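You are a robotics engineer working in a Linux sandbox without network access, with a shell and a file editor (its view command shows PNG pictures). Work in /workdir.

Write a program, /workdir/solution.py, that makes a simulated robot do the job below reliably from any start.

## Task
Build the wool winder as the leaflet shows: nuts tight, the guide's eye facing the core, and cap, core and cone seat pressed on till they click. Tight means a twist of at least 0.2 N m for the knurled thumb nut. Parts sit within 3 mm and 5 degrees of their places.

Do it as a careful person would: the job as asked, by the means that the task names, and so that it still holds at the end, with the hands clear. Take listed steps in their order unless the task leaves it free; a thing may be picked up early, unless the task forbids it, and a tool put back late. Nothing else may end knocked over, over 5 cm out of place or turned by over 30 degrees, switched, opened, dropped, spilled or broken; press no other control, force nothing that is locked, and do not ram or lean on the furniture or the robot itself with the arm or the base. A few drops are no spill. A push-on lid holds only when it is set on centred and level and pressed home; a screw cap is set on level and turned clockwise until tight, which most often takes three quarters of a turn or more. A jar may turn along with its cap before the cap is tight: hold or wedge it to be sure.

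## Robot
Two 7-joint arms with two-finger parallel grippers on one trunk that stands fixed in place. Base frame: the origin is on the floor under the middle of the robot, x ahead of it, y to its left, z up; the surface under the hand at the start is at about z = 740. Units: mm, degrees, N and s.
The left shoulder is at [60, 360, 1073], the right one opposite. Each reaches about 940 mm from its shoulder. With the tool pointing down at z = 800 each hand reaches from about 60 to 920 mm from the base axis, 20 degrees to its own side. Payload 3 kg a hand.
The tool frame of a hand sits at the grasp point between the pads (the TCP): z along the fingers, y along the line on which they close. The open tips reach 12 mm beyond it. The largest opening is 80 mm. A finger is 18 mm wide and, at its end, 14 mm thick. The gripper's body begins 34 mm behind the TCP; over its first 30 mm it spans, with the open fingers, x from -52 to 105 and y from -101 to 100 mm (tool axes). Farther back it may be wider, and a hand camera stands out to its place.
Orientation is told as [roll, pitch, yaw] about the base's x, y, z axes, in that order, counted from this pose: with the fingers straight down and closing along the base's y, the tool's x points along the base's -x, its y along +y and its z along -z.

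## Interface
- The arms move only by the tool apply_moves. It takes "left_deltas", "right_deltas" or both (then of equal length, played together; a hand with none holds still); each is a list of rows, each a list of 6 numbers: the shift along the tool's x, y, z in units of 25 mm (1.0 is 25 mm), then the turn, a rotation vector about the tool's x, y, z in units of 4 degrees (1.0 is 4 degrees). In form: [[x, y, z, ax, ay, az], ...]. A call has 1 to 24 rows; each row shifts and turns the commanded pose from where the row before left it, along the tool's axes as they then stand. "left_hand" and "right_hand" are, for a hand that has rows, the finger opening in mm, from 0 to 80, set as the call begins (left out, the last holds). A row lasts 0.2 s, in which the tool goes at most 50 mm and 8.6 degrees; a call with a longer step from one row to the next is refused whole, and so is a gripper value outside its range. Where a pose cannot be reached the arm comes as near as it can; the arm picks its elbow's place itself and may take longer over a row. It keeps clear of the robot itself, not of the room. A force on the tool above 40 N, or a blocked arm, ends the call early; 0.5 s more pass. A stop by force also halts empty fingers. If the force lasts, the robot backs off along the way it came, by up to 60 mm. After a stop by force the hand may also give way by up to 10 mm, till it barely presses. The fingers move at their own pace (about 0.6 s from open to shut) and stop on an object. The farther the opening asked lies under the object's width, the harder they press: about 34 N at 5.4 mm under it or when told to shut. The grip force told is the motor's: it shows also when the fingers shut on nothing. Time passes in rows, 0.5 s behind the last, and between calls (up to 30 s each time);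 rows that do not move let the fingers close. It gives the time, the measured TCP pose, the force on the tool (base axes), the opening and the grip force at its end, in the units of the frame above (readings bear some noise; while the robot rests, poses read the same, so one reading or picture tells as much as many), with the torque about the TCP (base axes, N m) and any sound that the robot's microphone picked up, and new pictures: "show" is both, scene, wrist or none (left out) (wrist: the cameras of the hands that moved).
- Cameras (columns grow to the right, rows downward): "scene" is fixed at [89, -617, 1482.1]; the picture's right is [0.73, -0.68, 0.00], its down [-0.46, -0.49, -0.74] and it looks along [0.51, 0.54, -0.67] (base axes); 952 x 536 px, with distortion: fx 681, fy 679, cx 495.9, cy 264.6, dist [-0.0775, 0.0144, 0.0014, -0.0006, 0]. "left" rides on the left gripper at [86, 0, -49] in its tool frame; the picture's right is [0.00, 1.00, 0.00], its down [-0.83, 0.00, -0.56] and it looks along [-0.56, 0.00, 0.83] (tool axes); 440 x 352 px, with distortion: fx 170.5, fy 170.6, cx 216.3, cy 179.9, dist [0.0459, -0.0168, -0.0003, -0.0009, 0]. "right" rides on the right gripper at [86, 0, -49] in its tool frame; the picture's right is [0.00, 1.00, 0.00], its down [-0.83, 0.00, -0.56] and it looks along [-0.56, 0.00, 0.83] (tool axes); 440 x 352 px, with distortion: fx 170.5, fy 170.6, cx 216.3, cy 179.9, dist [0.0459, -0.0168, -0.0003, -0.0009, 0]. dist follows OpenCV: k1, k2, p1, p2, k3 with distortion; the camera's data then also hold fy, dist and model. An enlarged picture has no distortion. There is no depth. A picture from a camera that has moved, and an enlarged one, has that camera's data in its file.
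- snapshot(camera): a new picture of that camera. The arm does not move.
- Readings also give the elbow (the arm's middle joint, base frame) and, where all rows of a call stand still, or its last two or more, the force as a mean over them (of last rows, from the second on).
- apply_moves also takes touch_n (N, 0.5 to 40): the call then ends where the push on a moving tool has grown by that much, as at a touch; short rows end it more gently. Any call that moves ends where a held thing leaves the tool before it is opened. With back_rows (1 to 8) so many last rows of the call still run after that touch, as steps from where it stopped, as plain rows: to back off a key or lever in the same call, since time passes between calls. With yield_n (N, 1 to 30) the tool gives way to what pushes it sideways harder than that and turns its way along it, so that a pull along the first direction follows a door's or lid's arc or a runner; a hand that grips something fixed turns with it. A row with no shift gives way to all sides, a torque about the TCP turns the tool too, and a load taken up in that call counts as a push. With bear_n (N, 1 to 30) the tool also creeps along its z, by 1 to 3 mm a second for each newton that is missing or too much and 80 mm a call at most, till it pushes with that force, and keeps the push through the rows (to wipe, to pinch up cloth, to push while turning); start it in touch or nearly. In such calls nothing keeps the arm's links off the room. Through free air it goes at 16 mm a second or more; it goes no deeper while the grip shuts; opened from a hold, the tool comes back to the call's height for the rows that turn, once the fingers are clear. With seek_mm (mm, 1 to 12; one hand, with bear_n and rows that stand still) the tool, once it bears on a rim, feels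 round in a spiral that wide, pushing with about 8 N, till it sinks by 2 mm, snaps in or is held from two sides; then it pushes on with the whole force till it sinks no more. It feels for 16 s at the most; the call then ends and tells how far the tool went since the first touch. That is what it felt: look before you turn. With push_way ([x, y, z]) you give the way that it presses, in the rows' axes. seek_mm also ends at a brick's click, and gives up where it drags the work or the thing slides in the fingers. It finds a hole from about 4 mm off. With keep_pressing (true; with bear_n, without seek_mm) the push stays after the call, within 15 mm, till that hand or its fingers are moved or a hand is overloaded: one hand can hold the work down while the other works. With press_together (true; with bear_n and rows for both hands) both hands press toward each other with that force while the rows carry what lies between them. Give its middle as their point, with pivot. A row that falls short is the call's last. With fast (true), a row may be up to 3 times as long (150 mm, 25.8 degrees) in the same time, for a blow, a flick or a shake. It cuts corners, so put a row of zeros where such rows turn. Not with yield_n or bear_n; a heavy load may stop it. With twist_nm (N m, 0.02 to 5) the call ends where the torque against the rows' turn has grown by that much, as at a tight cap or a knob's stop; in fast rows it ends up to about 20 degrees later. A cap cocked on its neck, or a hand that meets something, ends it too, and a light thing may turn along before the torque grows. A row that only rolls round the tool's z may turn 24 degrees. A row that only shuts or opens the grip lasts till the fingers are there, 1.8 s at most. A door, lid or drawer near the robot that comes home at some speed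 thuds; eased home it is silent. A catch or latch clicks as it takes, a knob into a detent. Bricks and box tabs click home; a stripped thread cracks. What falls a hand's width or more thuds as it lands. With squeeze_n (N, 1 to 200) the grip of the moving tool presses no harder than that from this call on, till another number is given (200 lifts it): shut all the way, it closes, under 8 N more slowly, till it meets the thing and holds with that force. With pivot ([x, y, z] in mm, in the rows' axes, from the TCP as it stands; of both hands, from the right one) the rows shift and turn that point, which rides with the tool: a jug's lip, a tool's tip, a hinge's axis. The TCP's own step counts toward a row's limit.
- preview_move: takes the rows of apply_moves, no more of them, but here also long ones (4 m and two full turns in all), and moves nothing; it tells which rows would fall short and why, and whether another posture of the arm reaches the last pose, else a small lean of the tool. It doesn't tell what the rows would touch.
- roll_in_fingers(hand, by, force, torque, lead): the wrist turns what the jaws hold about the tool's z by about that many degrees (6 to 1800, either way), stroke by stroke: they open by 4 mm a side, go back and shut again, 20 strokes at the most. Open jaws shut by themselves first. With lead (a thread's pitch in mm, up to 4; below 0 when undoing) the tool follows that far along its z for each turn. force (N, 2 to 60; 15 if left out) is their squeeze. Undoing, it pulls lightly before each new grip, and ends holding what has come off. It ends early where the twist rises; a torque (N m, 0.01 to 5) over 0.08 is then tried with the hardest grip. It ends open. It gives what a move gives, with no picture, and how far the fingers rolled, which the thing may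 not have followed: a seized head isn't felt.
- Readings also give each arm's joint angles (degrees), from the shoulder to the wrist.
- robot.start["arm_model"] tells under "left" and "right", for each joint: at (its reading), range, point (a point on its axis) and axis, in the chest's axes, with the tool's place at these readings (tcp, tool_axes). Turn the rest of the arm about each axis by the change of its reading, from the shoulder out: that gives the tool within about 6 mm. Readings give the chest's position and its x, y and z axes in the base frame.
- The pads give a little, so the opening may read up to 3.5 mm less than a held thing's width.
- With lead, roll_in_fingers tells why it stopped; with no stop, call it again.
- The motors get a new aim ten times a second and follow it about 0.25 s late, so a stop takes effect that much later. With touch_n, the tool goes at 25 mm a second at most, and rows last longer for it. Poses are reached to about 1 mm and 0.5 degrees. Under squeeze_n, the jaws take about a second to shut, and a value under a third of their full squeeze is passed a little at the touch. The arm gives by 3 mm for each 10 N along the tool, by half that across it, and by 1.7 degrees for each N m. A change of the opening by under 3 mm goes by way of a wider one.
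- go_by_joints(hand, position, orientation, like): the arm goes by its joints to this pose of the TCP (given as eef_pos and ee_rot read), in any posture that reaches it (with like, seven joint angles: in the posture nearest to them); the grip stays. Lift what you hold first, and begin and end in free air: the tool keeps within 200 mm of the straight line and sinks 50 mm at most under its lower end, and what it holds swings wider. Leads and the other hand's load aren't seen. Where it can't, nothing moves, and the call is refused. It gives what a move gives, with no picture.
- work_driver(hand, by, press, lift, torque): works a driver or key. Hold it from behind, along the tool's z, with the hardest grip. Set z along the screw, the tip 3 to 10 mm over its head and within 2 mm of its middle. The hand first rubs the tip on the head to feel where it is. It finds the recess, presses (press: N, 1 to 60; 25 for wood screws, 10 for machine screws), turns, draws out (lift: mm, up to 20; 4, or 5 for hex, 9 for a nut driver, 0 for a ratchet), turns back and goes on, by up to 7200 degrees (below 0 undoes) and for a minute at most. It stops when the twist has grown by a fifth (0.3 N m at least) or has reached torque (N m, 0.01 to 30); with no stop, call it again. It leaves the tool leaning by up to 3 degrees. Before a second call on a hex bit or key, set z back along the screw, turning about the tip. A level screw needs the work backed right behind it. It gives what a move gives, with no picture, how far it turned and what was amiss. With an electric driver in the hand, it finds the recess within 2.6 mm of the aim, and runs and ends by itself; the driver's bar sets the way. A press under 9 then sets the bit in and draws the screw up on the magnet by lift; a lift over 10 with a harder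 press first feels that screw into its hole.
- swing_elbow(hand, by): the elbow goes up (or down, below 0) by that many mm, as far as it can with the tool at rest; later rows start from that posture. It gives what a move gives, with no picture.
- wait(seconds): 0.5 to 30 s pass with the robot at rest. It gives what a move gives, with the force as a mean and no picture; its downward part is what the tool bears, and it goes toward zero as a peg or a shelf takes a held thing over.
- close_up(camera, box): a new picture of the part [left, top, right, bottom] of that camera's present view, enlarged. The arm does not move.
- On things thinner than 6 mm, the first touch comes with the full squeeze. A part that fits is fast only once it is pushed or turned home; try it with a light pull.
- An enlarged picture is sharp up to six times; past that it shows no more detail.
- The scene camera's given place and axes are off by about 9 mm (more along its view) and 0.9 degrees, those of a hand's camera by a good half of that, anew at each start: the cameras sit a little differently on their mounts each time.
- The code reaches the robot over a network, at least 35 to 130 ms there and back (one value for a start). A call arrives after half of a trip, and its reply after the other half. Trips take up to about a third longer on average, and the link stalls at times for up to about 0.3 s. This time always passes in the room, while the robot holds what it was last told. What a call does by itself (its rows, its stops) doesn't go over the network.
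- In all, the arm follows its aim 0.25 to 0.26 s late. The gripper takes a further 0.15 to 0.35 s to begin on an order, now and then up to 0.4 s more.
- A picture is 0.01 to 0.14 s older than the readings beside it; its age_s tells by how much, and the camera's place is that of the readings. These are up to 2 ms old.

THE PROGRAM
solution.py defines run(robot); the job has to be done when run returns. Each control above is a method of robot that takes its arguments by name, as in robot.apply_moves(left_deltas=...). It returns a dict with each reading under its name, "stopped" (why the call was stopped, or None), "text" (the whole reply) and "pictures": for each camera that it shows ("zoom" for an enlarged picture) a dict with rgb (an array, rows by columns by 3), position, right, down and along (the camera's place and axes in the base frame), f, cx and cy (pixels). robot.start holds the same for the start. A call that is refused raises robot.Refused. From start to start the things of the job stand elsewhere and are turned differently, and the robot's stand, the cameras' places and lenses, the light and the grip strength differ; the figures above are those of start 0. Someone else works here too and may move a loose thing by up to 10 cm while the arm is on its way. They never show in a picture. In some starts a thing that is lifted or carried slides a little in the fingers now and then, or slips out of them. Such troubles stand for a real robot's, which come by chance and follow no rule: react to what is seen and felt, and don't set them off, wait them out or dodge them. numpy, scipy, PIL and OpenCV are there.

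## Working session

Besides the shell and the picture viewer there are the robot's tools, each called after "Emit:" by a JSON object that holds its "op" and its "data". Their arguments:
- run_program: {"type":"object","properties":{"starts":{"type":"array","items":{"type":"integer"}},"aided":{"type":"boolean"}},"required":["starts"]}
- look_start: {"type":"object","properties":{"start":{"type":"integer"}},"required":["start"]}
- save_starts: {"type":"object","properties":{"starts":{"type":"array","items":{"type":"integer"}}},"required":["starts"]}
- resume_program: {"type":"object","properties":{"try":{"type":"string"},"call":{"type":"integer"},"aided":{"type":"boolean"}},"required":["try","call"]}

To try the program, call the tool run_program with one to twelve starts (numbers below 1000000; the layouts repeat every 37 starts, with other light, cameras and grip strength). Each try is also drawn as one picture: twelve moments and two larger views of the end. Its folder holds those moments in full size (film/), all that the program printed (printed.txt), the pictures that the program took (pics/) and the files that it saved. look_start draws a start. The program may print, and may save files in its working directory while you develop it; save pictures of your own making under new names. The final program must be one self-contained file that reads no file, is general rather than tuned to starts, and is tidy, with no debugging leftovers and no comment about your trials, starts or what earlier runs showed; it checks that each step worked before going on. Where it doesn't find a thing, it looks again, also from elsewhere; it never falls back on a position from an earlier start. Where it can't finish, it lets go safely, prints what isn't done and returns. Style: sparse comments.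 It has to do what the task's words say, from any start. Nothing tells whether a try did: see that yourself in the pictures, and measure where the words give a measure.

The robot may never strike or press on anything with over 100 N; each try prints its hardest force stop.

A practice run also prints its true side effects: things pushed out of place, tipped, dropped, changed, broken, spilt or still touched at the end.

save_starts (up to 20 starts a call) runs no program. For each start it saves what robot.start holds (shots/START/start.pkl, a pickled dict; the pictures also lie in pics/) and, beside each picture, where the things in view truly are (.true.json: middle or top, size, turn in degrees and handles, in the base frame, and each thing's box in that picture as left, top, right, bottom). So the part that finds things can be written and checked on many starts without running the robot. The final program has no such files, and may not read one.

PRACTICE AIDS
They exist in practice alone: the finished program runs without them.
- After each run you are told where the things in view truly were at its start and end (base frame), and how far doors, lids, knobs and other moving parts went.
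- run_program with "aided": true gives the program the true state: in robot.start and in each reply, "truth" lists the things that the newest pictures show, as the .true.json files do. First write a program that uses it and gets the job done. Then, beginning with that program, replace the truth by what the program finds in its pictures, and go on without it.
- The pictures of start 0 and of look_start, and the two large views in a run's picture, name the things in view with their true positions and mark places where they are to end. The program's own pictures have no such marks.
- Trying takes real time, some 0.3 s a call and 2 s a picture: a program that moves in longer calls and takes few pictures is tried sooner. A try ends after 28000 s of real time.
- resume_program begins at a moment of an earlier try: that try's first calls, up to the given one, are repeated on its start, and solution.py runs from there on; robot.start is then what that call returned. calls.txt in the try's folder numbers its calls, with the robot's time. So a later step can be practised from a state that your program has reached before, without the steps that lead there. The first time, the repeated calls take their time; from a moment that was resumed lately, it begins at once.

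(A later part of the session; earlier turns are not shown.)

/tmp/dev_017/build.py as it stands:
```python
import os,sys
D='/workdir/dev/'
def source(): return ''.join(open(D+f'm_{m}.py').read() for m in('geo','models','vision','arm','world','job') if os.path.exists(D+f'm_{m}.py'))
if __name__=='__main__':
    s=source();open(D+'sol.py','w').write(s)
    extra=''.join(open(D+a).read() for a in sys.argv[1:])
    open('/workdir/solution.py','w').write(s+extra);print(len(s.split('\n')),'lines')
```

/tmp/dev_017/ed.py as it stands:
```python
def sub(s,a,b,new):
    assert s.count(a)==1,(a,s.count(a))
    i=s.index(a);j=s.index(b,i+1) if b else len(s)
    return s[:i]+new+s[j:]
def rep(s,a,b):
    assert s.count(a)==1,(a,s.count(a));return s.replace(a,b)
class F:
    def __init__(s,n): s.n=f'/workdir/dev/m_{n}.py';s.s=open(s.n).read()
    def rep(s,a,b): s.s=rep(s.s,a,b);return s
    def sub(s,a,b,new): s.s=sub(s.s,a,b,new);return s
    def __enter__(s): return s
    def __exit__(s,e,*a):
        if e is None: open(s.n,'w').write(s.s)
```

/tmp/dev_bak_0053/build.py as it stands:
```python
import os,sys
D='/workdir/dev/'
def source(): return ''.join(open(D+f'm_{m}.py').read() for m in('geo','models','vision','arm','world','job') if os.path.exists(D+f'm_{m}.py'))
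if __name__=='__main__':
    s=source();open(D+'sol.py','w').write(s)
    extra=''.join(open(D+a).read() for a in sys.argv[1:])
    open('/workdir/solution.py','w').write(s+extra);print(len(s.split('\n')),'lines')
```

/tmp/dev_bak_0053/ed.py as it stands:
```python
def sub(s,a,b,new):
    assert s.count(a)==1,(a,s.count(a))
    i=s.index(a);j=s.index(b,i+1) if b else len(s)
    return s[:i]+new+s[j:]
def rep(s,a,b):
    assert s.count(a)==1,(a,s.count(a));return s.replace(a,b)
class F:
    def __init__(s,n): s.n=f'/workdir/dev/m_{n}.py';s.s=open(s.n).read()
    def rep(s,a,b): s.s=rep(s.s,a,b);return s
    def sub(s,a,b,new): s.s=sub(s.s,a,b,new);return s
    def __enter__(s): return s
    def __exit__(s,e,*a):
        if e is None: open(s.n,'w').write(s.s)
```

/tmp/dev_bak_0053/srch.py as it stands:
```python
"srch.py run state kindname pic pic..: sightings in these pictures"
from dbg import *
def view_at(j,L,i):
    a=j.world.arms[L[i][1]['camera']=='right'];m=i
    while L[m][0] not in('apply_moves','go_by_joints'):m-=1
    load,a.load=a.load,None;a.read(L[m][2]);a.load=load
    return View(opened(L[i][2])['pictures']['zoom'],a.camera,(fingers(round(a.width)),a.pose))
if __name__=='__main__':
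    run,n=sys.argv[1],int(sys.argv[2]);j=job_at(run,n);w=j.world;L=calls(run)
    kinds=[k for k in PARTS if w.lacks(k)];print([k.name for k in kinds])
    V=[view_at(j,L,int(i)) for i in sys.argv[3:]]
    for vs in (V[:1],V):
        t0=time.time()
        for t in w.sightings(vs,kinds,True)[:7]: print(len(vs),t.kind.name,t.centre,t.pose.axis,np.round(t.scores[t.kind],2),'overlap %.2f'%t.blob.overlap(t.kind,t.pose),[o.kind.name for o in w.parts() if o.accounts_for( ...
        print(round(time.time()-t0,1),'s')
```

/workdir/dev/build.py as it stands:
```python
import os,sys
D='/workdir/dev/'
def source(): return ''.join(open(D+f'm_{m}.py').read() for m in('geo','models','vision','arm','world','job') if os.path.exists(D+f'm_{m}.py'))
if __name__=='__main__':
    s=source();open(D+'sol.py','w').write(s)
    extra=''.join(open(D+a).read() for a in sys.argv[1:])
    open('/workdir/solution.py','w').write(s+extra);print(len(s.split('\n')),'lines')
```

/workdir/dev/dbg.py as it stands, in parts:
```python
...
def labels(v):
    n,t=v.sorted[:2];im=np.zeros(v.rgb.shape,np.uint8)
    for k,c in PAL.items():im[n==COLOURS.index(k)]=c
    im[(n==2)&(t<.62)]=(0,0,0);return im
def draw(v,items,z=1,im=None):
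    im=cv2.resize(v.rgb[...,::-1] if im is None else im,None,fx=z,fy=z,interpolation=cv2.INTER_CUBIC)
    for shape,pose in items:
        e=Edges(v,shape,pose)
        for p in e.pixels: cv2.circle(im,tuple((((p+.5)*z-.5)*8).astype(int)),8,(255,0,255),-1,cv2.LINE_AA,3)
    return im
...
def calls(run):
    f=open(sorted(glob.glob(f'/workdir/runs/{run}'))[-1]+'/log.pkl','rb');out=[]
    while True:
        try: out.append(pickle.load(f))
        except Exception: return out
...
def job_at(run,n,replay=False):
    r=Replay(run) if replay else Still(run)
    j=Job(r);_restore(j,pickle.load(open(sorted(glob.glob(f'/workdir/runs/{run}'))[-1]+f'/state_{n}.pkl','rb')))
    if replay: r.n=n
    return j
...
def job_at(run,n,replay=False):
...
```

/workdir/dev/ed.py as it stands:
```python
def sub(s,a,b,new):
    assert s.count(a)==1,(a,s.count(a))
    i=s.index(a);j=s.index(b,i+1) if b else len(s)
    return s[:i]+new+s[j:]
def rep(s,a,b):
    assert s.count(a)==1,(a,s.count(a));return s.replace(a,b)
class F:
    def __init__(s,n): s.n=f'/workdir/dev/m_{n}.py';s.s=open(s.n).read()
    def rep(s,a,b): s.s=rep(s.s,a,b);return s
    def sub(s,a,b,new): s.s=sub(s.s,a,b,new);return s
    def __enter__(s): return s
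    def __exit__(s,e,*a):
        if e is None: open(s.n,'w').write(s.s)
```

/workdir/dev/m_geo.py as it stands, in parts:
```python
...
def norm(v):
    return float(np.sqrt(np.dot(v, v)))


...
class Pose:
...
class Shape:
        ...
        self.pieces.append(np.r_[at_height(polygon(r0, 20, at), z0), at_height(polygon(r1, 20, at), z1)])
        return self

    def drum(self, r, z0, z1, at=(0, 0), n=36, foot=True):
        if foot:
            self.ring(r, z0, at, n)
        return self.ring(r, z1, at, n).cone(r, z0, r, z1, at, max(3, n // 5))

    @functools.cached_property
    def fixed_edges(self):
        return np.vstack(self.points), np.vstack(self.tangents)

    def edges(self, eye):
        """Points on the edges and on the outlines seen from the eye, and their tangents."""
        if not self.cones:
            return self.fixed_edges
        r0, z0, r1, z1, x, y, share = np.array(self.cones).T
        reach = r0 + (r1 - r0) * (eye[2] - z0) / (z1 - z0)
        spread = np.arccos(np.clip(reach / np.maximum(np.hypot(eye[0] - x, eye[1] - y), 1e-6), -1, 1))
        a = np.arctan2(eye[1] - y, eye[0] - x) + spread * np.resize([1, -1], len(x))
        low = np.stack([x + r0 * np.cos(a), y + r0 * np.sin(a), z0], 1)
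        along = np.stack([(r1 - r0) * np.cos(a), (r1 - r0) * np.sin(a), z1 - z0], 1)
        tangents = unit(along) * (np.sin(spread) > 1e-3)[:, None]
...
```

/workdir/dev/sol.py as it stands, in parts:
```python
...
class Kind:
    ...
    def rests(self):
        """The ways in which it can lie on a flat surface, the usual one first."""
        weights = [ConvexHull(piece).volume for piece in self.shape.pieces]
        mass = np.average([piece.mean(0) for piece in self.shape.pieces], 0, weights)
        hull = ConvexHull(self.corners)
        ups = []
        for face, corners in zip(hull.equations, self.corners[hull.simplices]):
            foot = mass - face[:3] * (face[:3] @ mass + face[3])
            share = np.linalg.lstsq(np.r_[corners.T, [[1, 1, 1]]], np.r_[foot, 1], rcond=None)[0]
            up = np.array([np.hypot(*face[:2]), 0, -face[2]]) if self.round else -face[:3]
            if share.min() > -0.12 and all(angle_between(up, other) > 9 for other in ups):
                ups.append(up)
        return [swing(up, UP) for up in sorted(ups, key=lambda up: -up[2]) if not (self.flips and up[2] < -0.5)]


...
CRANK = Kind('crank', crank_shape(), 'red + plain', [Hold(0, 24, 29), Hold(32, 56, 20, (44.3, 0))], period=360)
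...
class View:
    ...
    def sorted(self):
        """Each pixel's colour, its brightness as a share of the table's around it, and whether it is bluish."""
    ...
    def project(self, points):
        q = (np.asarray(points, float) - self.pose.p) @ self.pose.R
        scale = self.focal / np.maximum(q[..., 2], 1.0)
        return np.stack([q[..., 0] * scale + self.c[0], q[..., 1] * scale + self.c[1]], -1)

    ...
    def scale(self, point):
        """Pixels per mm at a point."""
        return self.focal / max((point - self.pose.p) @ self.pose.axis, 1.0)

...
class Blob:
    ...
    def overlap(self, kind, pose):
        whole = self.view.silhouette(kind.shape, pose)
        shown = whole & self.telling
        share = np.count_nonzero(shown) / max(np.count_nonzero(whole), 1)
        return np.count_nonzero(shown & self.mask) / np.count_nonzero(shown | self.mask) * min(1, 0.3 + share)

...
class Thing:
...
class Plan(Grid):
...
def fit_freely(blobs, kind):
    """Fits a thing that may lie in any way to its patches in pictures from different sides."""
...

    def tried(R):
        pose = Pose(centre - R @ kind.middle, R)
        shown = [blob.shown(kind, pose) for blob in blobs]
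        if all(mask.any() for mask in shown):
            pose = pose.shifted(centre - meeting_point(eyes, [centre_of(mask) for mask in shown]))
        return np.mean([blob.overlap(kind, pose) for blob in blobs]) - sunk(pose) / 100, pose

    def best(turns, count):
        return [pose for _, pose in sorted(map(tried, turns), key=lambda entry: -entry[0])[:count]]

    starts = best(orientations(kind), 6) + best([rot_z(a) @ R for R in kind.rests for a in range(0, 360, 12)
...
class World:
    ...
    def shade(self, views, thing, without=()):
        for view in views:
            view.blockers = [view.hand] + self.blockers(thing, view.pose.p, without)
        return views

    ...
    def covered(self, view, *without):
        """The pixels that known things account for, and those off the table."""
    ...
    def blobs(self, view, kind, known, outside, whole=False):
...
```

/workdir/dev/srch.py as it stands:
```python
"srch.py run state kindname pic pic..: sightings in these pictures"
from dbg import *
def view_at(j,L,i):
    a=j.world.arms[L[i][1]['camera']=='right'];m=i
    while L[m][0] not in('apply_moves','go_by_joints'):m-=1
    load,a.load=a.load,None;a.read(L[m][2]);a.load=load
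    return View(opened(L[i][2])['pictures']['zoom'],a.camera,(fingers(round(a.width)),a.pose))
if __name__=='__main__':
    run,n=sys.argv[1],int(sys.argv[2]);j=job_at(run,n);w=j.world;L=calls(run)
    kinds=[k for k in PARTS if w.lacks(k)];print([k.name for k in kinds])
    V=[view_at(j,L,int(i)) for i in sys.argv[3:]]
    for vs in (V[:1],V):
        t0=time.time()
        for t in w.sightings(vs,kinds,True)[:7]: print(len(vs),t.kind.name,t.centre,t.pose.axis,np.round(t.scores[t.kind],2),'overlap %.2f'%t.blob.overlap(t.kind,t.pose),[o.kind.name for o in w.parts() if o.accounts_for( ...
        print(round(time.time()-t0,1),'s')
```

View /tmp/a.png

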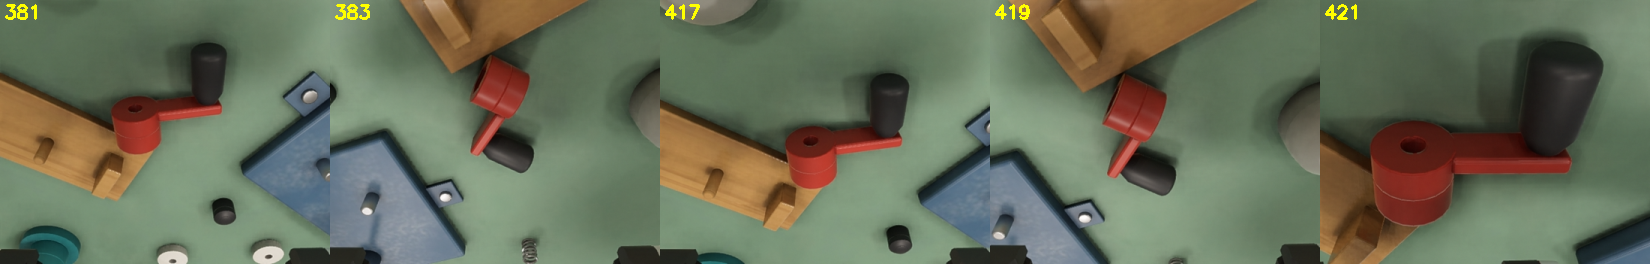

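```bash
cd /workdir/dev; export OMP_NUM_THREADS=1 OPENBLAS_NUM_THREADS=1; cat > t2.py <<'E'
from srch import *
run='019_start8';j=job_at(run,329);w=j.world;L=calls(run);ims=[]
for pair in ((345,347),(381,383),(417,419)):
    V=[view_at(j,L,i) for i in pair];t=Thing(CRANK,Pose(np.array([702,-197,753.])-CRANK.middle));blobs=[]
    for v in V:
        col=[labels(v)]
        for whole in (False,True):
            P=sorted([(norm(b.centre-v.project(t.centre))/v.scale(t.centre),b) for b in w.blobs(v,CRANK,*w.covered(v,t),whole)],key=by_first)[:1]
            blobs+=[b for _,b in P];col+=[np.dstack([np.uint8(P[0][1].mask*155+P[0][1].telling*100)]*3)]
        ims.append(col)
    w.shade(V,t);t0=time.time();f,p=fit_freely(blobs,CRANK);print(f,p(CRANK.middle),p.axis,time.time()-t0,[b.overlap(CRANK,p) for b in blobs])
    for v,col in zip(V,ims[-2:]):col[0]=draw(v,[(CRANK.shape,p)],im=col[0])
    if pair[0]==417: true=p
print([R[2] for R in CRANK.rests],true.R[2])
cv2.imwrite('/tmp/a.png',np.hstack([np.vstack([cv2.resize(x,(300,240)) for x in c]) for c in ims]))
E
python t2.py
```

```text
0.16313872 [ 709.34 -192.84  754.46] [-0.44  0.5  -0.75] 9.766660928726196 [np.float64(0.5949342473450957), np.float64(0.6354291346898543), np.float64(0.5901462994836488), np.float64(0.6680593102318342)]
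0.22796877 [ 711.92 -189.8   756.56] [ 0.77  0.62 -0.13] 9.29701042175293 [np.float64(0.6570433801199184), np.float64(0.66273202378807), np.float64(0.5636114911080712), np.float64(0.6196121772329951)]
0.7695555 [ 701.55 -196.7   752.59] [-0.73 -0.68  0.02] 8.812912940979004 [np.float64(0.9060579596109967), np.float64(0.9431695948368591), np.float64(0.9009306792067439), np.float64(0.9037190082644628)]
[array([-0.43,  0.  ,  0.9 ]), array([-0.98,  0.  ,  0.18]), array([-0.1,  1. ,  0. ]), array([-0.1, -1. ,  0. ]), array([ 0.47,  0.47, -0.74]), array([ 0.47, -0.47, -0.74]), array([ 0.54, -0.2 , -0.82]), array([ 0.54,  0.2 , -0.82])] [-0.14 -0.99  0.02]
```

View /tmp/a.png

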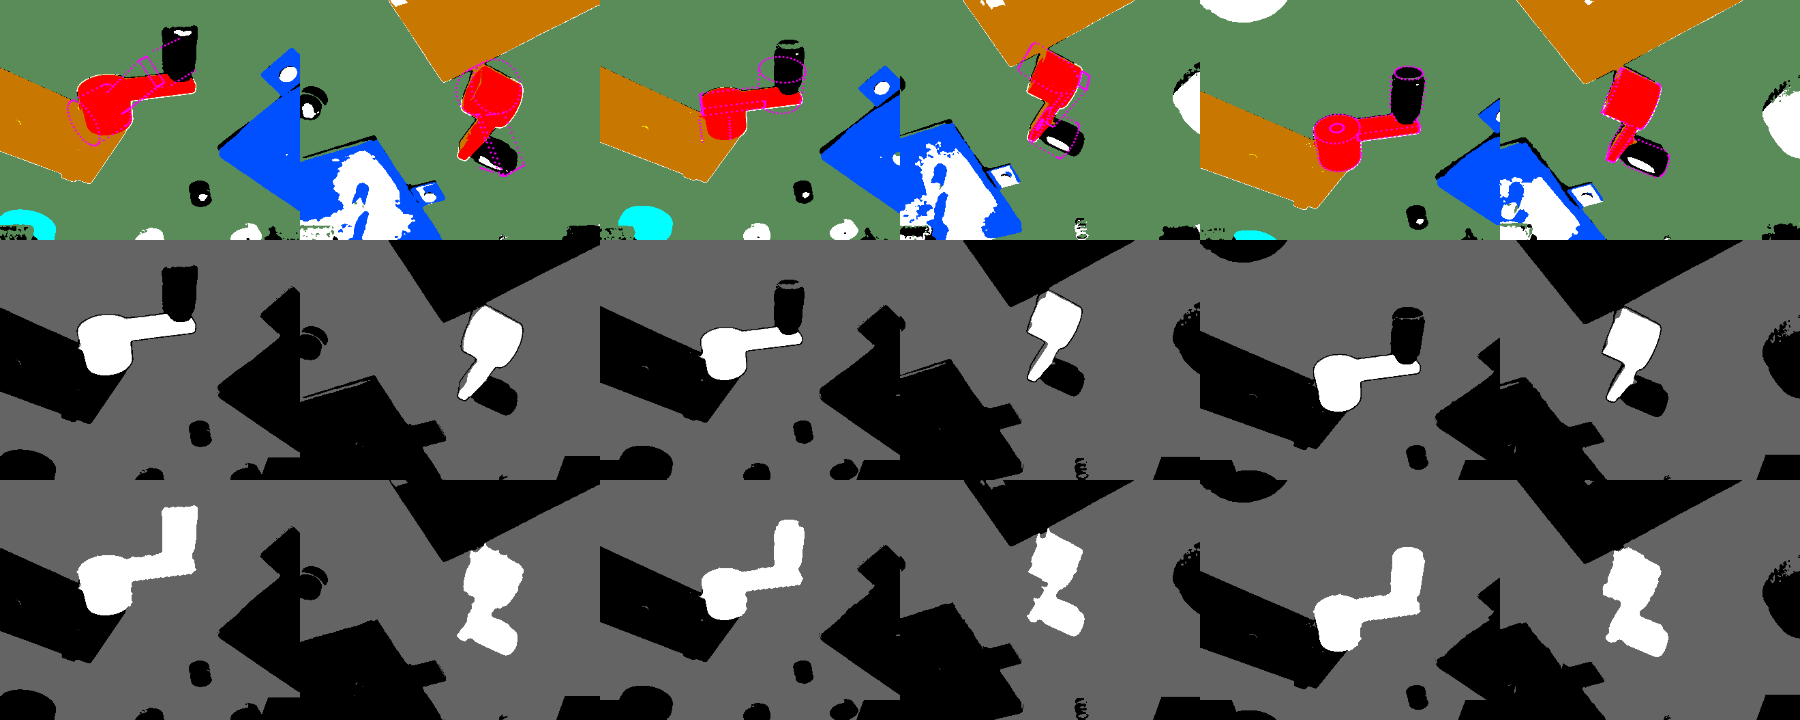

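```bash
cd /workdir/dev; export OMP_NUM_THREADS=1 OPENBLAS_NUM_THREADS=1; cat > e5.py <<'E'
from ed import F
with F('world') as f:
    f.rep("""    def tried(R):
        pose = Pose(centre - R @ kind.middle, R)
        shown""", """    def centred(pose):
        shown""")
    f.rep("""        return [pose for _, pose in sorted(map(tried, turns), key=lambda entry: -entry[0])[:count]]
""", """        poses = [Pose(centre - R @ kind.mass, R) for R in turns]
        for keep in (8, 3, 1):
            poses = [pose for _, pose in sorted(map(centred, poses), key=by_first)[-keep * count:]]
        return poses
""")
with F('models') as f:
    f.rep("""        weights = [ConvexHull(piece).volume for piece in self.shape.pieces]
        mass = np.average([piece.mean(0) for piece in self.shape.pieces], 0, weights)
        hull = ConvexHull(self.corners)
""", """        hull, mass = ConvexHull(self.corners), self.mass
""")
    f.rep("""    @functools.cached_property
    def rests(self):""", """    @functools.cached_property
    def mass(self):
        weights = [ConvexHull(piece).volume for piece in self.shape.pieces]
        return np.average([piece.mean(0) for piece in self.shape.pieces], 0, weights)

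    @functools.cached_property
    def rests(self):""")
E
python e5.py; python build.py; python t2.py
```

```text
2179 lines
0.75604415 [ 701.37 -197.05  752.8 ] [-0.73 -0.68  0.02] 9.037909269332886 [np.float64(0.870842513902004), np.float64(0.8962820891118324), np.float64(0.9037187288708587), np.float64(0.8966796875)]
0.7665353 [ 701.46 -196.74  752.32] [-0.73 -0.68  0.02] 9.435289144515991 [np.float64(0.8868693122621846), np.float64(0.9308371812888978), np.float64(0.8848945731075009), np.float64(0.875886524822695)]
0.7694372 [ 701.55 -196.72  752.6 ] [-0.73 -0.68  0.02] 9.048489809036255 [np.float64(0.9063229421977939), np.float64(0.9429852084267145), np.float64(0.9013370677628426), np.float64(0.9029126213592233)]
[array([-0.43,  0.  ,  0.9 ]), array([-0.98,  0.  ,  0.18]), array([-0.1,  1. ,  0. ]), array([-0.1, -1. ,  0. ]), array([ 0.47,  0.47, -0.74]), array([ 0.47, -0.47, -0.74]), array([ 0.54, -0.2 , -0.82]), array([ 0.54,  0.2 , -0.82])] [-0.14 -0.99  0.02]
```

```bash
cd /workdir/dev; python build.py hook.py; python -m pyflakes ../solution.py 2>/dev/null | head
```

```text
2179 lines
```

Emit:
{"op": "run_program", "data": {"starts": [38,6,7,10,13,15,16,17,18,19], "aided": true}}

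```text
start 38: the program ran to its end; ended at 992 s after 567 calls; force stops 0; side effects: none; picture: runs/022_start38/film.png
truly, at the start (base frame, mm): large white gear middle [445.0, 249.0, 762.0], turned -23.0 degrees; yellow gear middle [565.0, 291.0, 751.0], turned -160.0 degrees; small orange gear middle [599.0, 447.0, 762.0], turned -118.0 degrees; black spacer middle [463.0, 96.0, 752.0], turned -35.0 degrees; black spacer middle [548.0, 170.0, 752.0], turned -86.0 degrees; gear cover middle [751.0, 302.0, 757.0], turned -87.0 degrees; red crank middle [533.0, -538.0, 764.0], turned 108.0 degrees; black platter middle [545.0, -289.0, 760.0], turned 172.0 degrees; yarn guide middle [760.0, -408.0, 807.0], turned 6.0 degrees; white tension disc middle [908.0, -364.0, 744.0], turned -149.0 degrees; white tension disc middle [474.0, -170.0, 744.0], turned 32.0 degrees; tension spring middle [651.0, -416.0, 749.0], turned -43.0 degrees; black axle cap middle [762.0, 13.0, 748.0], turned 115.0 degrees; teal core middle [674.0, -290.0, 781.0], turned -89.0 degrees; knurled thumb nut middle [668.0, 286.0, 748.0], turned 4.0 degrees; knurled thumb nut middle [728.0, -118.0, 748.0], turned -99.0 degrees
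truly, at the end (base frame, mm): large white gear middle [622.0, 50.0, 776.0], turned -30.0 degrees; yellow gear middle [622.0, -10.0, 765.0], turned 173.0 degrees; small orange gear middle [622.0, -46.0, 776.0], turned -151.0 degrees; black spacer middle [622.0, 105.0, 764.0], turned -35.0 degrees; black spacer middle [622.0, -100.0, 764.0], turned -101.0 degrees; gear cover middle [622.0, 3.0, 780.0], turned -90.0 degrees; red crank middle [622.0, 71.0, 815.0], turned -90.0 degrees; black platter middle [622.0, -46.0, 806.0], turned -151.0 degrees; yarn guide middle [552.0, -46.0, 811.0], turned 90.0 degrees; white tension disc middle [557.0, -134.0, 777.0], turned -134.0 degrees; white tension disc middle [557.0, -134.0, 768.0], turned 33.0 degrees; tension spring middle [557.0, -133.0, 791.0], turned -15.0 degrees; black axle cap middle [622.0, 51.0, 819.0], turned 114.0 degrees; teal core middle [622.0, -46.0, 848.0], turned -65.0 degrees; knurled thumb nut middle [557.0, -135.0, 808.0], turned -62.0 degrees; knurled thumb nut middle [622.0, 105.0, 791.0], turned -106.0 degrees
cpu 75 s, clock 992 s

start 6: the program ran to its end; ended at 935 s after 559 calls; force stops 0; side effects: none; picture: runs/022_start6/film.png
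truly, at the start (base frame, mm): large white gear middle [615.0, 413.0, 762.0], turned -68.0 degrees; yellow gear middle [444.0, 256.0, 751.0], turned 8.0 degrees; small orange gear middle [823.0, 95.0, 762.0], turned 61.0 degrees; black spacer middle [538.0, 317.0, 752.0], turned -143.0 degrees; black spacer middle [501.0, 151.0, 752.0], turned -19.0 degrees; gear cover middle [808.0, 282.0, 757.0], turned -86.0 degrees; red crank middle [593.0, -354.0, 764.0], turned -29.0 degrees; black platter middle [538.0, 89.0, 760.0], turned 18.0 degrees; yarn guide middle [809.0, -363.0, 807.0], turned 4.0 degrees; white tension disc middle [771.0, -51.0, 744.0], turned 13.0 degrees; white tension disc middle [619.0, -441.0, 744.0], turned -50.0 degrees; tension spring middle [584.0, -201.0, 749.0], turned 98.0 degrees; black axle cap middle [793.0, -98.0, 748.0], turned -110.0 degrees; teal core middle [780.0, -499.0, 781.0], turned -87.0 degrees; knurled thumb nut middle [572.0, 254.0, 748.0], turned -151.0 degrees; knurled thumb nut middle [733.0, 304.0, 748.0], turned 59.0 degrees
truly, at the end (base frame, mm): large white gear middle [672.0, 101.0, 776.0], turned -89.0 degrees; yellow gear middle [672.0, 40.0, 765.0], turned -23.0 degrees; small orange gear middle [672.0, 4.0, 776.0], turned 61.0 degrees; black spacer middle [672.0, -50.0, 764.0], turned -173.0 degrees; black spacer middle [672.0, 155.0, 764.0], turned -18.0 degrees; gear cover middle [673.0, 53.0, 780.0], turned -90.0 degrees; red crank middle [672.0, 121.0, 815.0], turned -89.0 degrees; black platter middle [672.0, 4.0, 806.0], turned 1.0 degrees; yarn guide middle [602.0, 4.0, 811.0], turned 90.0 degrees; white tension disc middle [607.0, -85.0, 768.0], turned 44.0 degrees; white tension disc middle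 [607.0, -85.0, 777.0], turned -18.0 degrees; tension spring middle [607.0, -86.0, 791.0], turned 101.0 degrees; black axle cap middle [672.0, 101.0, 820.0], turned -96.0 degrees; teal core middle [672.0, 4.0, 848.0], turned -42.0 degrees; knurled thumb nut middle [672.0, 155.0, 791.0], turned -180.0 degrees; knurled thumb nut middle [672.0, -50.0, 791.0], turned 5.0 degrees
cpu 64 s, clock 936 s

start 7: the program ran to its end; ended at 1007 s after 575 calls; force stops 0; side effects: none; picture: runs/022_start7/film.png
truly, at the start (base frame, mm): large white gear middle [524.0, 405.0, 762.0], turned 164.0 degrees; yellow gear middle [810.0, 432.0, 751.0], turned -40.0 degrees; small orange gear middle [750.0, 89.0, 762.0], turned -172.0 degrees; black spacer middle [672.0, 184.0, 752.0], turned 9.0 degrees; black spacer middle [457.0, 184.0, 752.0], turned -65.0 degrees; gear cover middle [760.0, 247.0, 757.0], turned -88.0 degrees; red crank middle [666.0, -290.0, 757.0], turned 69.0 degrees; black platter middle [482.0, -117.0, 760.0], turned -78.0 degrees; yarn guide middle [741.0, -422.0, 807.0], turned -1.0 degrees; white tension disc middle [888.0, -324.0, 744.0], turned -121.0 degrees; white tension disc middle [804.0, -417.0, 744.0], turned 176.0 degrees; tension spring middle [811.0, -334.0, 749.0], turned 135.0 degrees; black axle cap middle [465.0, -265.0, 748.0], turned -40.0 degrees; teal core middle [610.0, -310.0, 781.0], turned 97.0 degrees; knurled thumb nut middle [686.0, 279.0, 748.0], turned 20.0 degrees; knurled thumb nut middle [475.0, -36.0, 748.0], turned -146.0 degrees
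truly, at the end (base frame, mm): large white gear middle [622.0, 50.0, 776.0], turned 135.0 degrees; yellow gear middle [622.0, -10.0, 765.0], turned -75.0 degrees; small orange gear middle [622.0, -47.0, 776.0], turned 167.0 degrees; black spacer middle [622.0, 105.0, 764.0], turned -6.0 degrees; black spacer middle [622.0, -100.0, 764.0], turned -95.0 degrees; gear cover middle [623.0, 2.0, 780.0], turned -90.0 degrees; red crank middle [627.0, 70.0, 815.0], turned -105.0 degrees; black platter middle [622.0, -47.0, 806.0], turned -73.0 degrees; yarn guide middle [552.0, -46.0, 811.0], turned 90.0 degrees; white tension disc middle [557.0, -135.0, 768.0], turned -106.0 degrees; white tension disc middle [557.0, -135.0, 777.0], turned -156.0 degrees; tension spring middle [556.0, -136.0, 791.0], turned 150.0 degrees; black axle cap middle [622.0, 50.0, 819.0], turned -11.0 degrees; teal core middle [622.0, -47.0, 848.0], turned 127.0 degrees; knurled thumb nut middle [557.0, -135.0, 808.0], turned -49.0 degrees; knurled thumb nut middle [622.0, 105.0, 791.0], turned -154.0 degrees
cpu 71 s, clock 1006 s

start 10: the program ran to its end; ended at 976 s after 558 calls; force stops 0; side effects: none; picture: runs/022_start10/film.png
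truly, at the start (base frame, mm): large white gear middle [393.0, 225.0, 762.0], turned 138.0 degrees; yellow gear middle [690.0, 498.0, 751.0], turned -24.0 degrees; small orange gear middle [872.0, 285.0, 762.0], turned -155.0 degrees; black spacer middle [673.0, 257.0, 752.0], turned 102.0 degrees; black spacer middle [713.0, 55.0, 752.0], turned 33.0 degrees; gear cover middle [756.0, 298.0, 757.0], turned -91.0 degrees; red crank middle [408.0, -58.0, 764.0], turned 109.0 degrees; black platter middle [780.0, -158.0, 760.0], turned -103.0 degrees; yarn guide middle [767.0, -369.0, 807.0], turned 7.0 degrees; white tension disc middle [521.0, -464.0, 744.0], turned 91.0 degrees; white tension disc middle [410.0, -346.0, 744.0], turned -134.0 degrees; tension spring middle [667.0, -230.0, 749.0], turned -13.0 degrees; black axle cap middle [472.0, 124.0, 748.0], turned 40.0 degrees; teal core middle [641.0, -301.0, 781.0], turned 150.0 degrees; knurled thumb nut middle [513.0, 225.0, 748.0], turned -22.0 degrees; knurled thumb nut middle [609.0, 241.0, 748.0], turned 39.0 degrees
truly, at the end (base frame, mm): large white gear middle [622.0, 100.0, 776.0], turned 135.0 degrees; yellow gear middle [622.0, 40.0, 765.0], turned -74.0 degrees; small orange gear middle [622.0, 4.0, 776.0], turned 165.0 degrees; black spacer middle [622.0, -50.0, 764.0], turned 72.0 degrees; black spacer middle [622.0, 155.0, 764.0], turned 31.0 degrees; gear cover middle [621.0, 52.0, 780.0], turned -90.0 degrees; red crank middle [628.0, 120.0, 815.0], turned -107.0 degrees; black platter middle [622.0, 4.0, 806.0], turned -75.0 degrees; yarn guide middle [552.0, 4.0, 811.0], turned 90.0 degrees; white tension disc middle [557.0, -85.0, 777.0], turned 136.0 degrees; white tension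 disc middle [557.0, -85.0, 768.0], turned -104.0 degrees; tension spring middle [558.0, -86.0, 791.0], turned 1.0 degrees; black axle cap middle [622.0, 101.0, 819.0], turned 26.0 degrees; teal core middle [622.0, 4.0, 848.0], turned 180.0 degrees; knurled thumb nut middle [622.0, -50.0, 791.0], turned -58.0 degrees; knurled thumb nut middle [557.0, -85.0, 808.0], turned 1.0 degrees
cpu 61 s, clock 976 s

start 13: the program ran to its end; ended at 921 s after 567 calls; force stops 1, the hardest at 40 N; side effects: none; picture: runs/022_start13/film.png
truly, at the start (base frame, mm): large white gear middle [647.0, 482.0, 762.0], turned 22.0 degrees; yellow gear middle [531.0, 327.0, 751.0], turned -14.0 degrees; small orange gear middle [529.0, 176.0, 762.0], turned 129.0 degrees; black spacer middle [824.0, 246.0, 752.0], turned -162.0 degrees; black spacer middle [756.0, -16.0, 752.0], turned -154.0 degrees; gear cover middle [751.0, 273.0, 757.0], turned -94.0 degrees; red crank middle [703.0, -143.0, 764.0], turned -34.0 degrees; black platter middle [632.0, -325.0, 760.0], turned -80.0 degrees; yarn guide middle [790.0, -410.0, 807.0], turned 8.0 degrees; white tension disc middle [709.0, 14.0, 744.0], turned -114.0 degrees; white tension disc middle [702.0, -464.0, 744.0], turned -165.0 degrees; tension spring middle [705.0, -32.0, 749.0], turned -97.0 degrees; black axle cap middle [693.0, -336.0, 748.0], turned 47.0 degrees; teal core middle [448.0, -148.0, 781.0], turned -39.0 degrees; knurled thumb nut middle [488.0, -32.0, 748.0], turned 153.0 degrees; knurled thumb nut middle [762.0, 29.0, 748.0], turned -45.0 degrees
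truly, at the end (base frame, mm): large white gear middle [622.0, 51.0, 776.0], turned -15.0 degrees; yellow gear middle [622.0, -10.0, 765.0], turned -45.0 degrees; small orange gear middle [622.0, -46.0, 776.0], turned 104.0 degrees; black spacer middle [622.0, -100.0, 764.0], turned 169.0 degrees; black spacer middle [622.0, 105.0, 764.0], turned -138.0 degrees; gear cover middle [622.0, 3.0, 780.0], turned -90.0 degrees; red crank middle [617.0, 70.0, 815.0], turned -75.0 degrees; black platter middle [622.0, -46.0, 806.0], turned -16.0 degrees; yarn guide middle [552.0, -46.0, 811.0], turned 90.0 degrees; white tension disc middle [557.0, -135.0, 768.0], turned -113.0 degrees; white tension disc middle [557.0, -135.0, 777.0], turned -135.0 degrees; tension spring middle [557.0, -134.0, 791.0], turned -98.0 degrees; black axle cap middle [622.0, 51.0, 820.0], turned 76.0 degrees; teal core middle [622.0, -46.0, 848.0], turned -38.0 degrees; knurled thumb nut middle [622.0, -100.0, 791.0], turned 113.0 degrees; knurled thumb nut middle [622.0, 105.0, 791.0], turned -75.0 degrees
cpu 68 s, clock 921 s

start 15: the program ran to its end; ended at 854 s after 437 calls; force stops 0; side effects: none; picture: runs/022_start15/film.png
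truly, at the start (base frame, mm): large white gear middle [627.0, 265.0, 762.0], turned -88.0 degrees; yellow gear middle [679.0, 476.0, 751.0], turned -164.0 degrees; small orange gear middle [508.0, 273.0, 762.0], turned -125.0 degrees; black spacer middle [507.0, 147.0, 752.0], turned 113.0 degrees; black spacer middle [680.0, 389.0, 752.0], turned 135.0 degrees; gear cover middle [789.0, 275.0, 757.0], turned -94.0 degrees; red crank middle [516.0, -392.0, 764.0], turned 61.0 degrees; black platter middle [765.0, -56.0, 760.0], turned 25.0 degrees; yarn guide middle [694.0, -416.0, 807.0], turned -12.0 degrees; white tension disc middle [817.0, -144.0, 744.0], turned -121.0 degrees; white tension disc middle [528.0, -161.0, 744.0], turned -72.0 degrees; tension spring middle [931.0, -242.0, 749.0], turned -130.0 degrees; black axle cap middle [744.0, 49.0, 748.0], turned 150.0 degrees; teal core middle [471.0, 8.0, 781.0], turned -158.0 degrees; knurled thumb nut middle [794.0, 15.0, 748.0], turned -54.0 degrees; knurled thumb nut middle [816.0, 119.0, 748.0], turned -136.0 degrees
truly, at the end (base frame, mm): large white gear middle [672.0, 100.0, 776.0], turned -103.0 degrees; yellow gear middle [672.0, 40.0, 765.0], turned 164.0 degrees; small orange gear middle [672.0, 4.0, 776.0], turned -133.0 degrees; black spacer middle [672.0, -50.0, 764.0], turned 98.0 degrees; black spacer middle [672.0, 155.0, 764.0], turned 104.0 degrees; gear cover middle [672.0, 52.0, 780.0], turned -90.0 degrees; red crank middle [676.0, 121.0, 815.0], turned -100.0 degrees; black platter middle [672.0, 3.0, 806.0], turned -13.0 degrees; yarn guide middle [694.0, -416.0, 807.0], turned -12.0 degrees; white tension disc middle [607.0, -84.0, 777.0], turned -107.0 degrees; white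 tension disc middle [607.0, -85.0, 768.0], turned -58.0 degrees; tension spring middle [931.0, -242.0, 749.0], turned -130.0 degrees; black axle cap middle [672.0, 100.0, 819.0], turned -180.0 degrees; teal core middle [672.0, 3.0, 848.0], turned -143.0 degrees; knurled thumb nut middle [460.0, 200.0, 748.0], turned -54.0 degrees; knurled thumb nut middle [672.0, 155.0, 791.0], turned -158.0 degrees
Stopped: the tension spring could not be taken. Not done: tension spring, thumb nut, cone seat, yarn guide
cpu 173 s, clock 854 s

start 16: the program ran to its end; ended at 863 s after 523 calls; force stops 1, the hardest at 40 N; side effects: none; picture: runs/022_start16/film.png
truly, at the start (base frame, mm): large white gear middle [530.0, 310.0, 762.0], turned -96.0 degrees; yellow gear middle [624.0, 292.0, 751.0], turned -16.0 degrees; small orange gear middle [494.0, 526.0, 762.0], turned -25.0 degrees; black spacer middle [740.0, 43.0, 752.0], turned -106.0 degrees; black spacer middle [484.0, 435.0, 752.0], turned 61.0 degrees; gear cover middle [720.0, 301.0, 757.0], turned -79.0 degrees; red crank middle [585.0, -214.0, 764.0], turned -78.0 degrees; black platter middle [380.0, -236.0, 760.0], turned -118.0 degrees; yarn guide middle [725.0, -286.0, 807.0], turned -8.0 degrees; white tension disc middle [704.0, -400.0, 744.0], turned -122.0 degrees; white tension disc middle [842.0, -259.0, 744.0], turned 136.0 degrees; tension spring middle [457.0, -65.0, 749.0], turned -49.0 degrees; black axle cap middle [774.0, 145.0, 748.0], turned -129.0 degrees; teal core middle [474.0, -292.0, 781.0], turned -33.0 degrees; knurled thumb nut middle [443.0, 17.0, 748.0], turned 136.0 degrees; knurled thumb nut middle [649.0, -169.0, 748.0], turned 24.0 degrees
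truly, at the end (base frame, mm): large white gear middle [622.0, 150.0, 776.0], turned -105.0 degrees; yellow gear middle [622.0, 90.0, 765.0], turned -31.0 degrees; small orange gear middle [622.0, 54.0, 776.0], turned -75.0 degrees; black spacer middle [622.0, 205.0, 764.0], turned -109.0 degrees; black spacer middle [622.0, 0.0, 764.0], turned 14.0 degrees; gear cover middle [623.0, 103.0, 780.0], turned -90.0 degrees; red crank middle [628.0, 170.0, 815.0], turned -107.0 degrees; black platter middle [622.0, 54.0, 806.0], turned -74.0 degrees; yarn guide middle [552.0, 54.0, 811.0], turned 90.0 degrees; white tension disc middle [557.0, -35.0, 777.0], turned -92.0 degrees; white tension disc middle [557.0, -36.0, 768.0], turned 166.0 degrees; tension spring middle [557.0, -36.0, 791.0], turned -49.0 degrees; black axle cap middle [622.0, 150.0, 819.0], turned -114.0 degrees; teal core middle [622.0, 54.0, 848.0], turned -3.0 degrees; knurled thumb nut middle [622.0, 0.0, 791.0], turned 114.0 degrees; knurled thumb nut middle [557.0, -35.0, 808.0], turned 15.0 degrees
cpu 55 s, clock 863 s

start 17: the program ran to its end; ended at 873 s after 546 calls; force stops 0; side effects: none; picture: runs/022_start17/film.png
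truly, at the start (base frame, mm): large white gear middle [463.0, 7.0, 762.0], turned 89.0 degrees; yellow gear middle [438.0, 207.0, 751.0], turned -113.0 degrees; small orange gear middle [627.0, 207.0, 762.0], turned -27.0 degrees; black spacer middle [764.0, 89.0, 752.0], turned 18.0 degrees; black spacer middle [566.0, 391.0, 752.0], turned 95.0 degrees; gear cover middle [716.0, 277.0, 757.0], turned -76.0 degrees; red crank middle [832.0, -345.0, 764.0], turned 33.0 degrees; black platter middle [521.0, -282.0, 760.0], turned 16.0 degrees; yarn guide middle [689.0, -392.0, 807.0], turned -18.0 degrees; white tension disc middle [552.0, -400.0, 744.0], turned 171.0 degrees; white tension disc middle [406.0, -228.0, 744.0], turned 0.0 degrees; tension spring middle [708.0, -76.0, 749.0], turned 161.0 degrees; black axle cap middle [710.0, 7.0, 748.0], turned -80.0 degrees; teal core middle [726.0, -149.0, 781.0], turned -153.0 degrees; knurled thumb nut middle [713.0, 56.0, 748.0], turned 129.0 degrees; knurled thumb nut middle [483.0, -151.0, 748.0], turned 142.0 degrees
truly, at the end (base frame, mm): large white gear middle [622.0, 51.0, 776.0], turned 90.0 degrees; yellow gear middle [622.0, -10.0, 765.0], turned -127.0 degrees; small orange gear middle [622.0, -46.0, 776.0], turned -60.0 degrees; black spacer middle [621.0, 105.0, 764.0], turned -27.0 degrees; black spacer middle [622.0, -100.0, 764.0], turned 50.0 degrees; gear cover middle [622.0, 3.0, 780.0], turned -90.0 degrees; red crank middle [604.0, 61.0, 815.0], turned -30.0 degrees; black platter middle [622.0, -46.0, 806.0], turned 0.0 degrees; yarn guide middle [552.0, -46.0, 811.0], turned 90.0 degrees; white tension disc middle [557.0, -135.0, 777.0], turned -161.0 degrees; white tension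 disc middle [557.0, -134.0, 768.0], turned 15.0 degrees; tension spring middle [558.0, -135.0, 791.0], turned 147.0 degrees; black axle cap middle [622.0, 51.0, 819.0], turned -80.0 degrees; teal core middle [622.0, -46.0, 848.0], turned -138.0 degrees; knurled thumb nut middle [622.0, 105.0, 791.0], turned 104.0 degrees; knurled thumb nut middle [622.0, -100.0, 791.0], turned 135.0 degrees
cpu 57 s, clock 873 s

start 18: the program ran to its end; ended at 1056 s after 616 calls; force stops 1, the hardest at 40 N; side effects: none; picture: runs/022_start18/film.png
truly, at the start (base frame, mm): large white gear middle [439.0, 252.0, 762.0], turned 66.0 degrees; yellow gear middle [613.0, 272.0, 751.0], turned 134.0 degrees; small orange gear middle [710.0, 65.0, 762.0], turned 24.0 degrees; black spacer middle [895.0, 277.0, 752.0], turned -132.0 degrees; black spacer middle [525.0, 375.0, 752.0], turned -123.0 degrees; gear cover middle [760.0, 283.0, 757.0], turned -88.0 degrees; red crank middle [651.0, -321.0, 764.0], turned -164.0 degrees; black platter middle [359.0, -378.0, 760.0], turned -150.0 degrees; yarn guide middle [793.0, -421.0, 807.0], turned 0.0 degrees; white tension disc middle [728.0, -98.0, 744.0], turned 45.0 degrees; white tension disc middle [787.0, -192.0, 744.0], turned -65.0 degrees; tension spring middle [733.0, -148.0, 749.0], turned 37.0 degrees; black axle cap middle [701.0, 10.0, 748.0], turned 68.0 degrees; teal core middle [677.0, -437.0, 781.0], turned 146.0 degrees; knurled thumb nut middle [750.0, 2.0, 748.0], turned 33.0 degrees; knurled thumb nut middle [798.0, -53.0, 748.0], turned -169.0 degrees
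truly, at the end (base frame, mm): large white gear middle [622.0, 51.0, 776.0], turned 60.0 degrees; yellow gear middle [622.0, -10.0, 765.0], turned 113.0 degrees; small orange gear middle [622.0, -46.0, 776.0], turned 1.0 degrees; black spacer middle [622.0, 105.0, 764.0], turned -177.0 degrees; black spacer middle [622.0, -100.0, 764.0], turned -113.0 degrees; gear cover middle [621.0, 3.0, 780.0], turned -90.0 degrees; red crank middle [632.0, 69.0, 815.0], turned -120.0 degrees; black platter middle [622.0, -46.0, 806.0], turned -119.0 degrees; yarn guide middle [552.0, -46.0, 811.0], turned 90.0 degrees; white tension disc middle [557.0, -135.0, 768.0], turned 45.0 degrees; white tension disc middle [557.0, -135.0, 777.0], turned -50.0 degrees; tension spring middle [556.0, -135.0, 791.0], turned 37.0 degrees; black axle cap middle [622.0, 51.0, 819.0], turned 83.0 degrees; teal core middle [622.0, -46.0, 848.0], turned 176.0 degrees; knurled thumb nut middle [622.0, 105.0, 791.0], turned 12.0 degrees; knurled thumb nut middle [622.0, -100.0, 791.0], turned 167.0 degrees
cpu 71 s, clock 1056 s

start 19: the program ran to its end; ended at 901 s after 539 calls; force stops 1, the hardest at 40 N; side effects: none; picture: runs/022_start19/film.png
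truly, at the start (base frame, mm): large white gear middle [546.0, 358.0, 762.0], turned 170.0 degrees; yellow gear middle [592.0, 459.0, 751.0], turned -6.0 degrees; small orange gear middle [775.0, 165.0, 762.0], turned -137.0 degrees; black spacer middle [353.0, 136.0, 752.0], turned -16.0 degrees; black spacer middle [461.0, 251.0, 752.0], turned -73.0 degrees; gear cover middle [752.0, 396.0, 757.0], turned -98.0 degrees; red crank middle [605.0, -296.0, 764.0], turned -158.0 degrees; black platter middle [419.0, -45.0, 760.0], turned -12.0 degrees; yarn guide middle [754.0, -212.0, 807.0], turned 11.0 degrees; white tension disc middle [864.0, -231.0, 744.0], turned 96.0 degrees; white tension disc middle [642.0, -419.0, 744.0], turned -4.0 degrees; tension spring middle [646.0, -171.0, 749.0], turned 46.0 degrees; black axle cap middle [773.0, 40.0, 748.0], turned -34.0 degrees; teal core middle [570.0, -193.0, 781.0], turned -64.0 degrees; knurled thumb nut middle [472.0, 49.0, 748.0], turned -131.0 degrees; knurled thumb nut middle [764.0, 99.0, 748.0], turned 94.0 degrees
truly, at the end (base frame, mm): large white gear middle [622.0, 150.0, 776.0], turned 150.0 degrees; yellow gear middle [622.0, 90.0, 765.0], turned -37.0 degrees; small orange gear middle [622.0, 54.0, 776.0], turned -150.0 degrees; black spacer middle [622.0, 0.0, 764.0], turned -17.0 degrees; black spacer middle [622.0, 205.0, 764.0], turned -72.0 degrees; gear cover middle [622.0, 102.0, 780.0], turned -90.0 degrees; red crank middle [622.0, 171.0, 815.0], turned -89.0 degrees; black platter middle [622.0, 54.0, 806.0], turned -31.0 degrees; yarn guide middle [552.0, 54.0, 811.0], turned 90.0 degrees; white tension disc middle [557.0, -35.0, 768.0], turned 126.0 degrees; white tension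 disc middle [557.0, -35.0, 777.0], turned 41.0 degrees; tension spring middle [557.0, -36.0, 791.0], turned 61.0 degrees; black axle cap middle [622.0, 151.0, 819.0], turned -50.0 degrees; teal core middle [622.0, 54.0, 848.0], turned -49.0 degrees; knurled thumb nut middle [622.0, 205.0, 791.0], turned -143.0 degrees; knurled thumb nut middle [622.0, 0.0, 791.0], turned 51.0 degrees
cpu 64 s, clock 901 s
```

```bash
cd /workdir/dev; cat rep.py; W=170 python rep.py 022 | head -90; grep -h "tighten" ../runs/022_*/notes.txt | cut -c1-140 | sed 's/\[.*s\]//; s/stopped: the twist.*/STOP/' | sort | uniq -c | sort -rn | head -30
```

```text
"brief report of runs: troubles, weak scores, jumps of things, final errors"
from dbg import *
import re,os
for d in sorted(glob.glob(f'/workdir/runs/{sys.argv[1]}*')):
    run=os.path.basename(d);N=open(d+'/notes.txt').read().split('\n');L=calls(run)
    print('==',run,open(d+'/printed.txt').read().strip().replace('\n',' | ')[-300:])
    for l in N:
        t=l.split()
        if len(t)<3:continue
        k=t[2];show=k in('TROUBLE','search','set','unwind','DROP','meeting','Traceback') or l.startswith('  File') and 'in run' not in l or not l.startswith(('[',' '))
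        f=[float(x) for x in re.findall(r'-?\d+\.\d*',l)]
        if k=='verify':show=f[0]<0.48
        if k=='load':show=max(f[:2])<0.42 or max(map(abs,f[2:5]))>2.5 or max(map(abs,f[5:8]))>2.5
        if k=='examine':show=max(f[:-3])<0.5 or max(map(abs,f[-3:]))>4
        if k=='study':show=max(f[:-6])<0.55
        if k=='shut':show=max(map(abs,f[1:4]))>3
        if k=='sought':show=f[0]>7 or f[0]<-2
        if k=='socket':show=f[1]<0.6
        if k=='grasp':show=float(l.split('lean')[1].split()[0])>26
        if show:print('  ',l[:int(os.environ.get('W',170))])
    print('   seeks',sum(' sought ' in l for l in N),'torque reads',[round(float(re.findall(r'-?\d+\.\d*',l)[6]),2) for l in N if ' torque ' in l and 'stroke' not in l],'heard',[(i,x[7:]) for i,(n,k,r) in enumerate(L) for x in r['text'].split('\n') if x.startswith('heard')])
== 022_start10 cpu 61 s, clock 976 s
   [113 204s]   verify yellow gear 0.28 [ 0.05  0.21 -0.21] turn 0.0
   [113 204s]   verify orange gear 0.37 [0.22 0.04 0.02] turn -11.35
   [295 569s] meeting [ 430.   -100.    857.54] [-0.08  0.99 -0.11] [0.11 0.12 0.99] [429.6   25.48 857.56] [-0.08 -0.99 -0.11] [-0.59  0.14 -0.79]
   [311 599s] examine axle cap ((spacer 0.12) (axle cap 0.42) (tension spring 0.16)) [ 0.33 -1.27 -0.04]
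   [372 699s] examine tension spring ((spacer 0.19) (axle cap 0.28) (tension spring 0.44)) [-0.58 -0.67 -0.03]
   [526 927s] study ((cone seat 0.52)) [ 700.67 -156.19  758.62] [-0.01 -0.01  1.  ]
   [528 930s] examine cone seat ((cone seat 0.47)) [ 0.25 -0.09 -0.47]
   [542 952s] examine yarn guide ((yarn guide 0.66)) [-0.5   4.51  0.01]
     10    tighten 0.3 (fingers rolled: 11.0 STOP
      5    tighten 0.3 (fingers rolled: 12.0 STOP
      3    tighten 0.3 (fingers rolled: 21.0 STOP
      2    tighten 0.3 (fingers rolled: 31.0 STOP
      2    tighten 0.3 (fingers rolled: 27.0 STOP
      1    tighten 0.3 (fingers rolled: 56.0 STOP
      1    tighten 0.3 (fingers rolled: 41.0 STOP
      1    tighten 0.3 (fingers rolled: 39.0 STOP
      1    tighten 0.3 (fingers rolled: 38.0 STOP
      1    tighten 0.3 (fingers rolled: 29.0 STOP
      1    tighten 0.3 (fingers rolled: 23.0 STOP
      1    tighten 0.3 (fingers rolled: 17.0 STOPTraceback (most recent call last):
  File "/workdir/dev/rep.py", line 21, in <module>
    print('   seeks',sum(' sought ' in l for l in N),'torque reads',[round(float(re.findall(r'-?\d+\.\d*',l)[6]),2) for l in N if ' torque ' in l and 'stroke' not in l],'heard',[(i,x[7:]) for i,(n,k,r) in enumerate(L) for x in r['text'].split('\n') if x.startswith('heard')])
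                                                                                 ~~~~~~~~~~~~~~~~~~~~~~~~~~~^^^
IndexError: list index out of range
```

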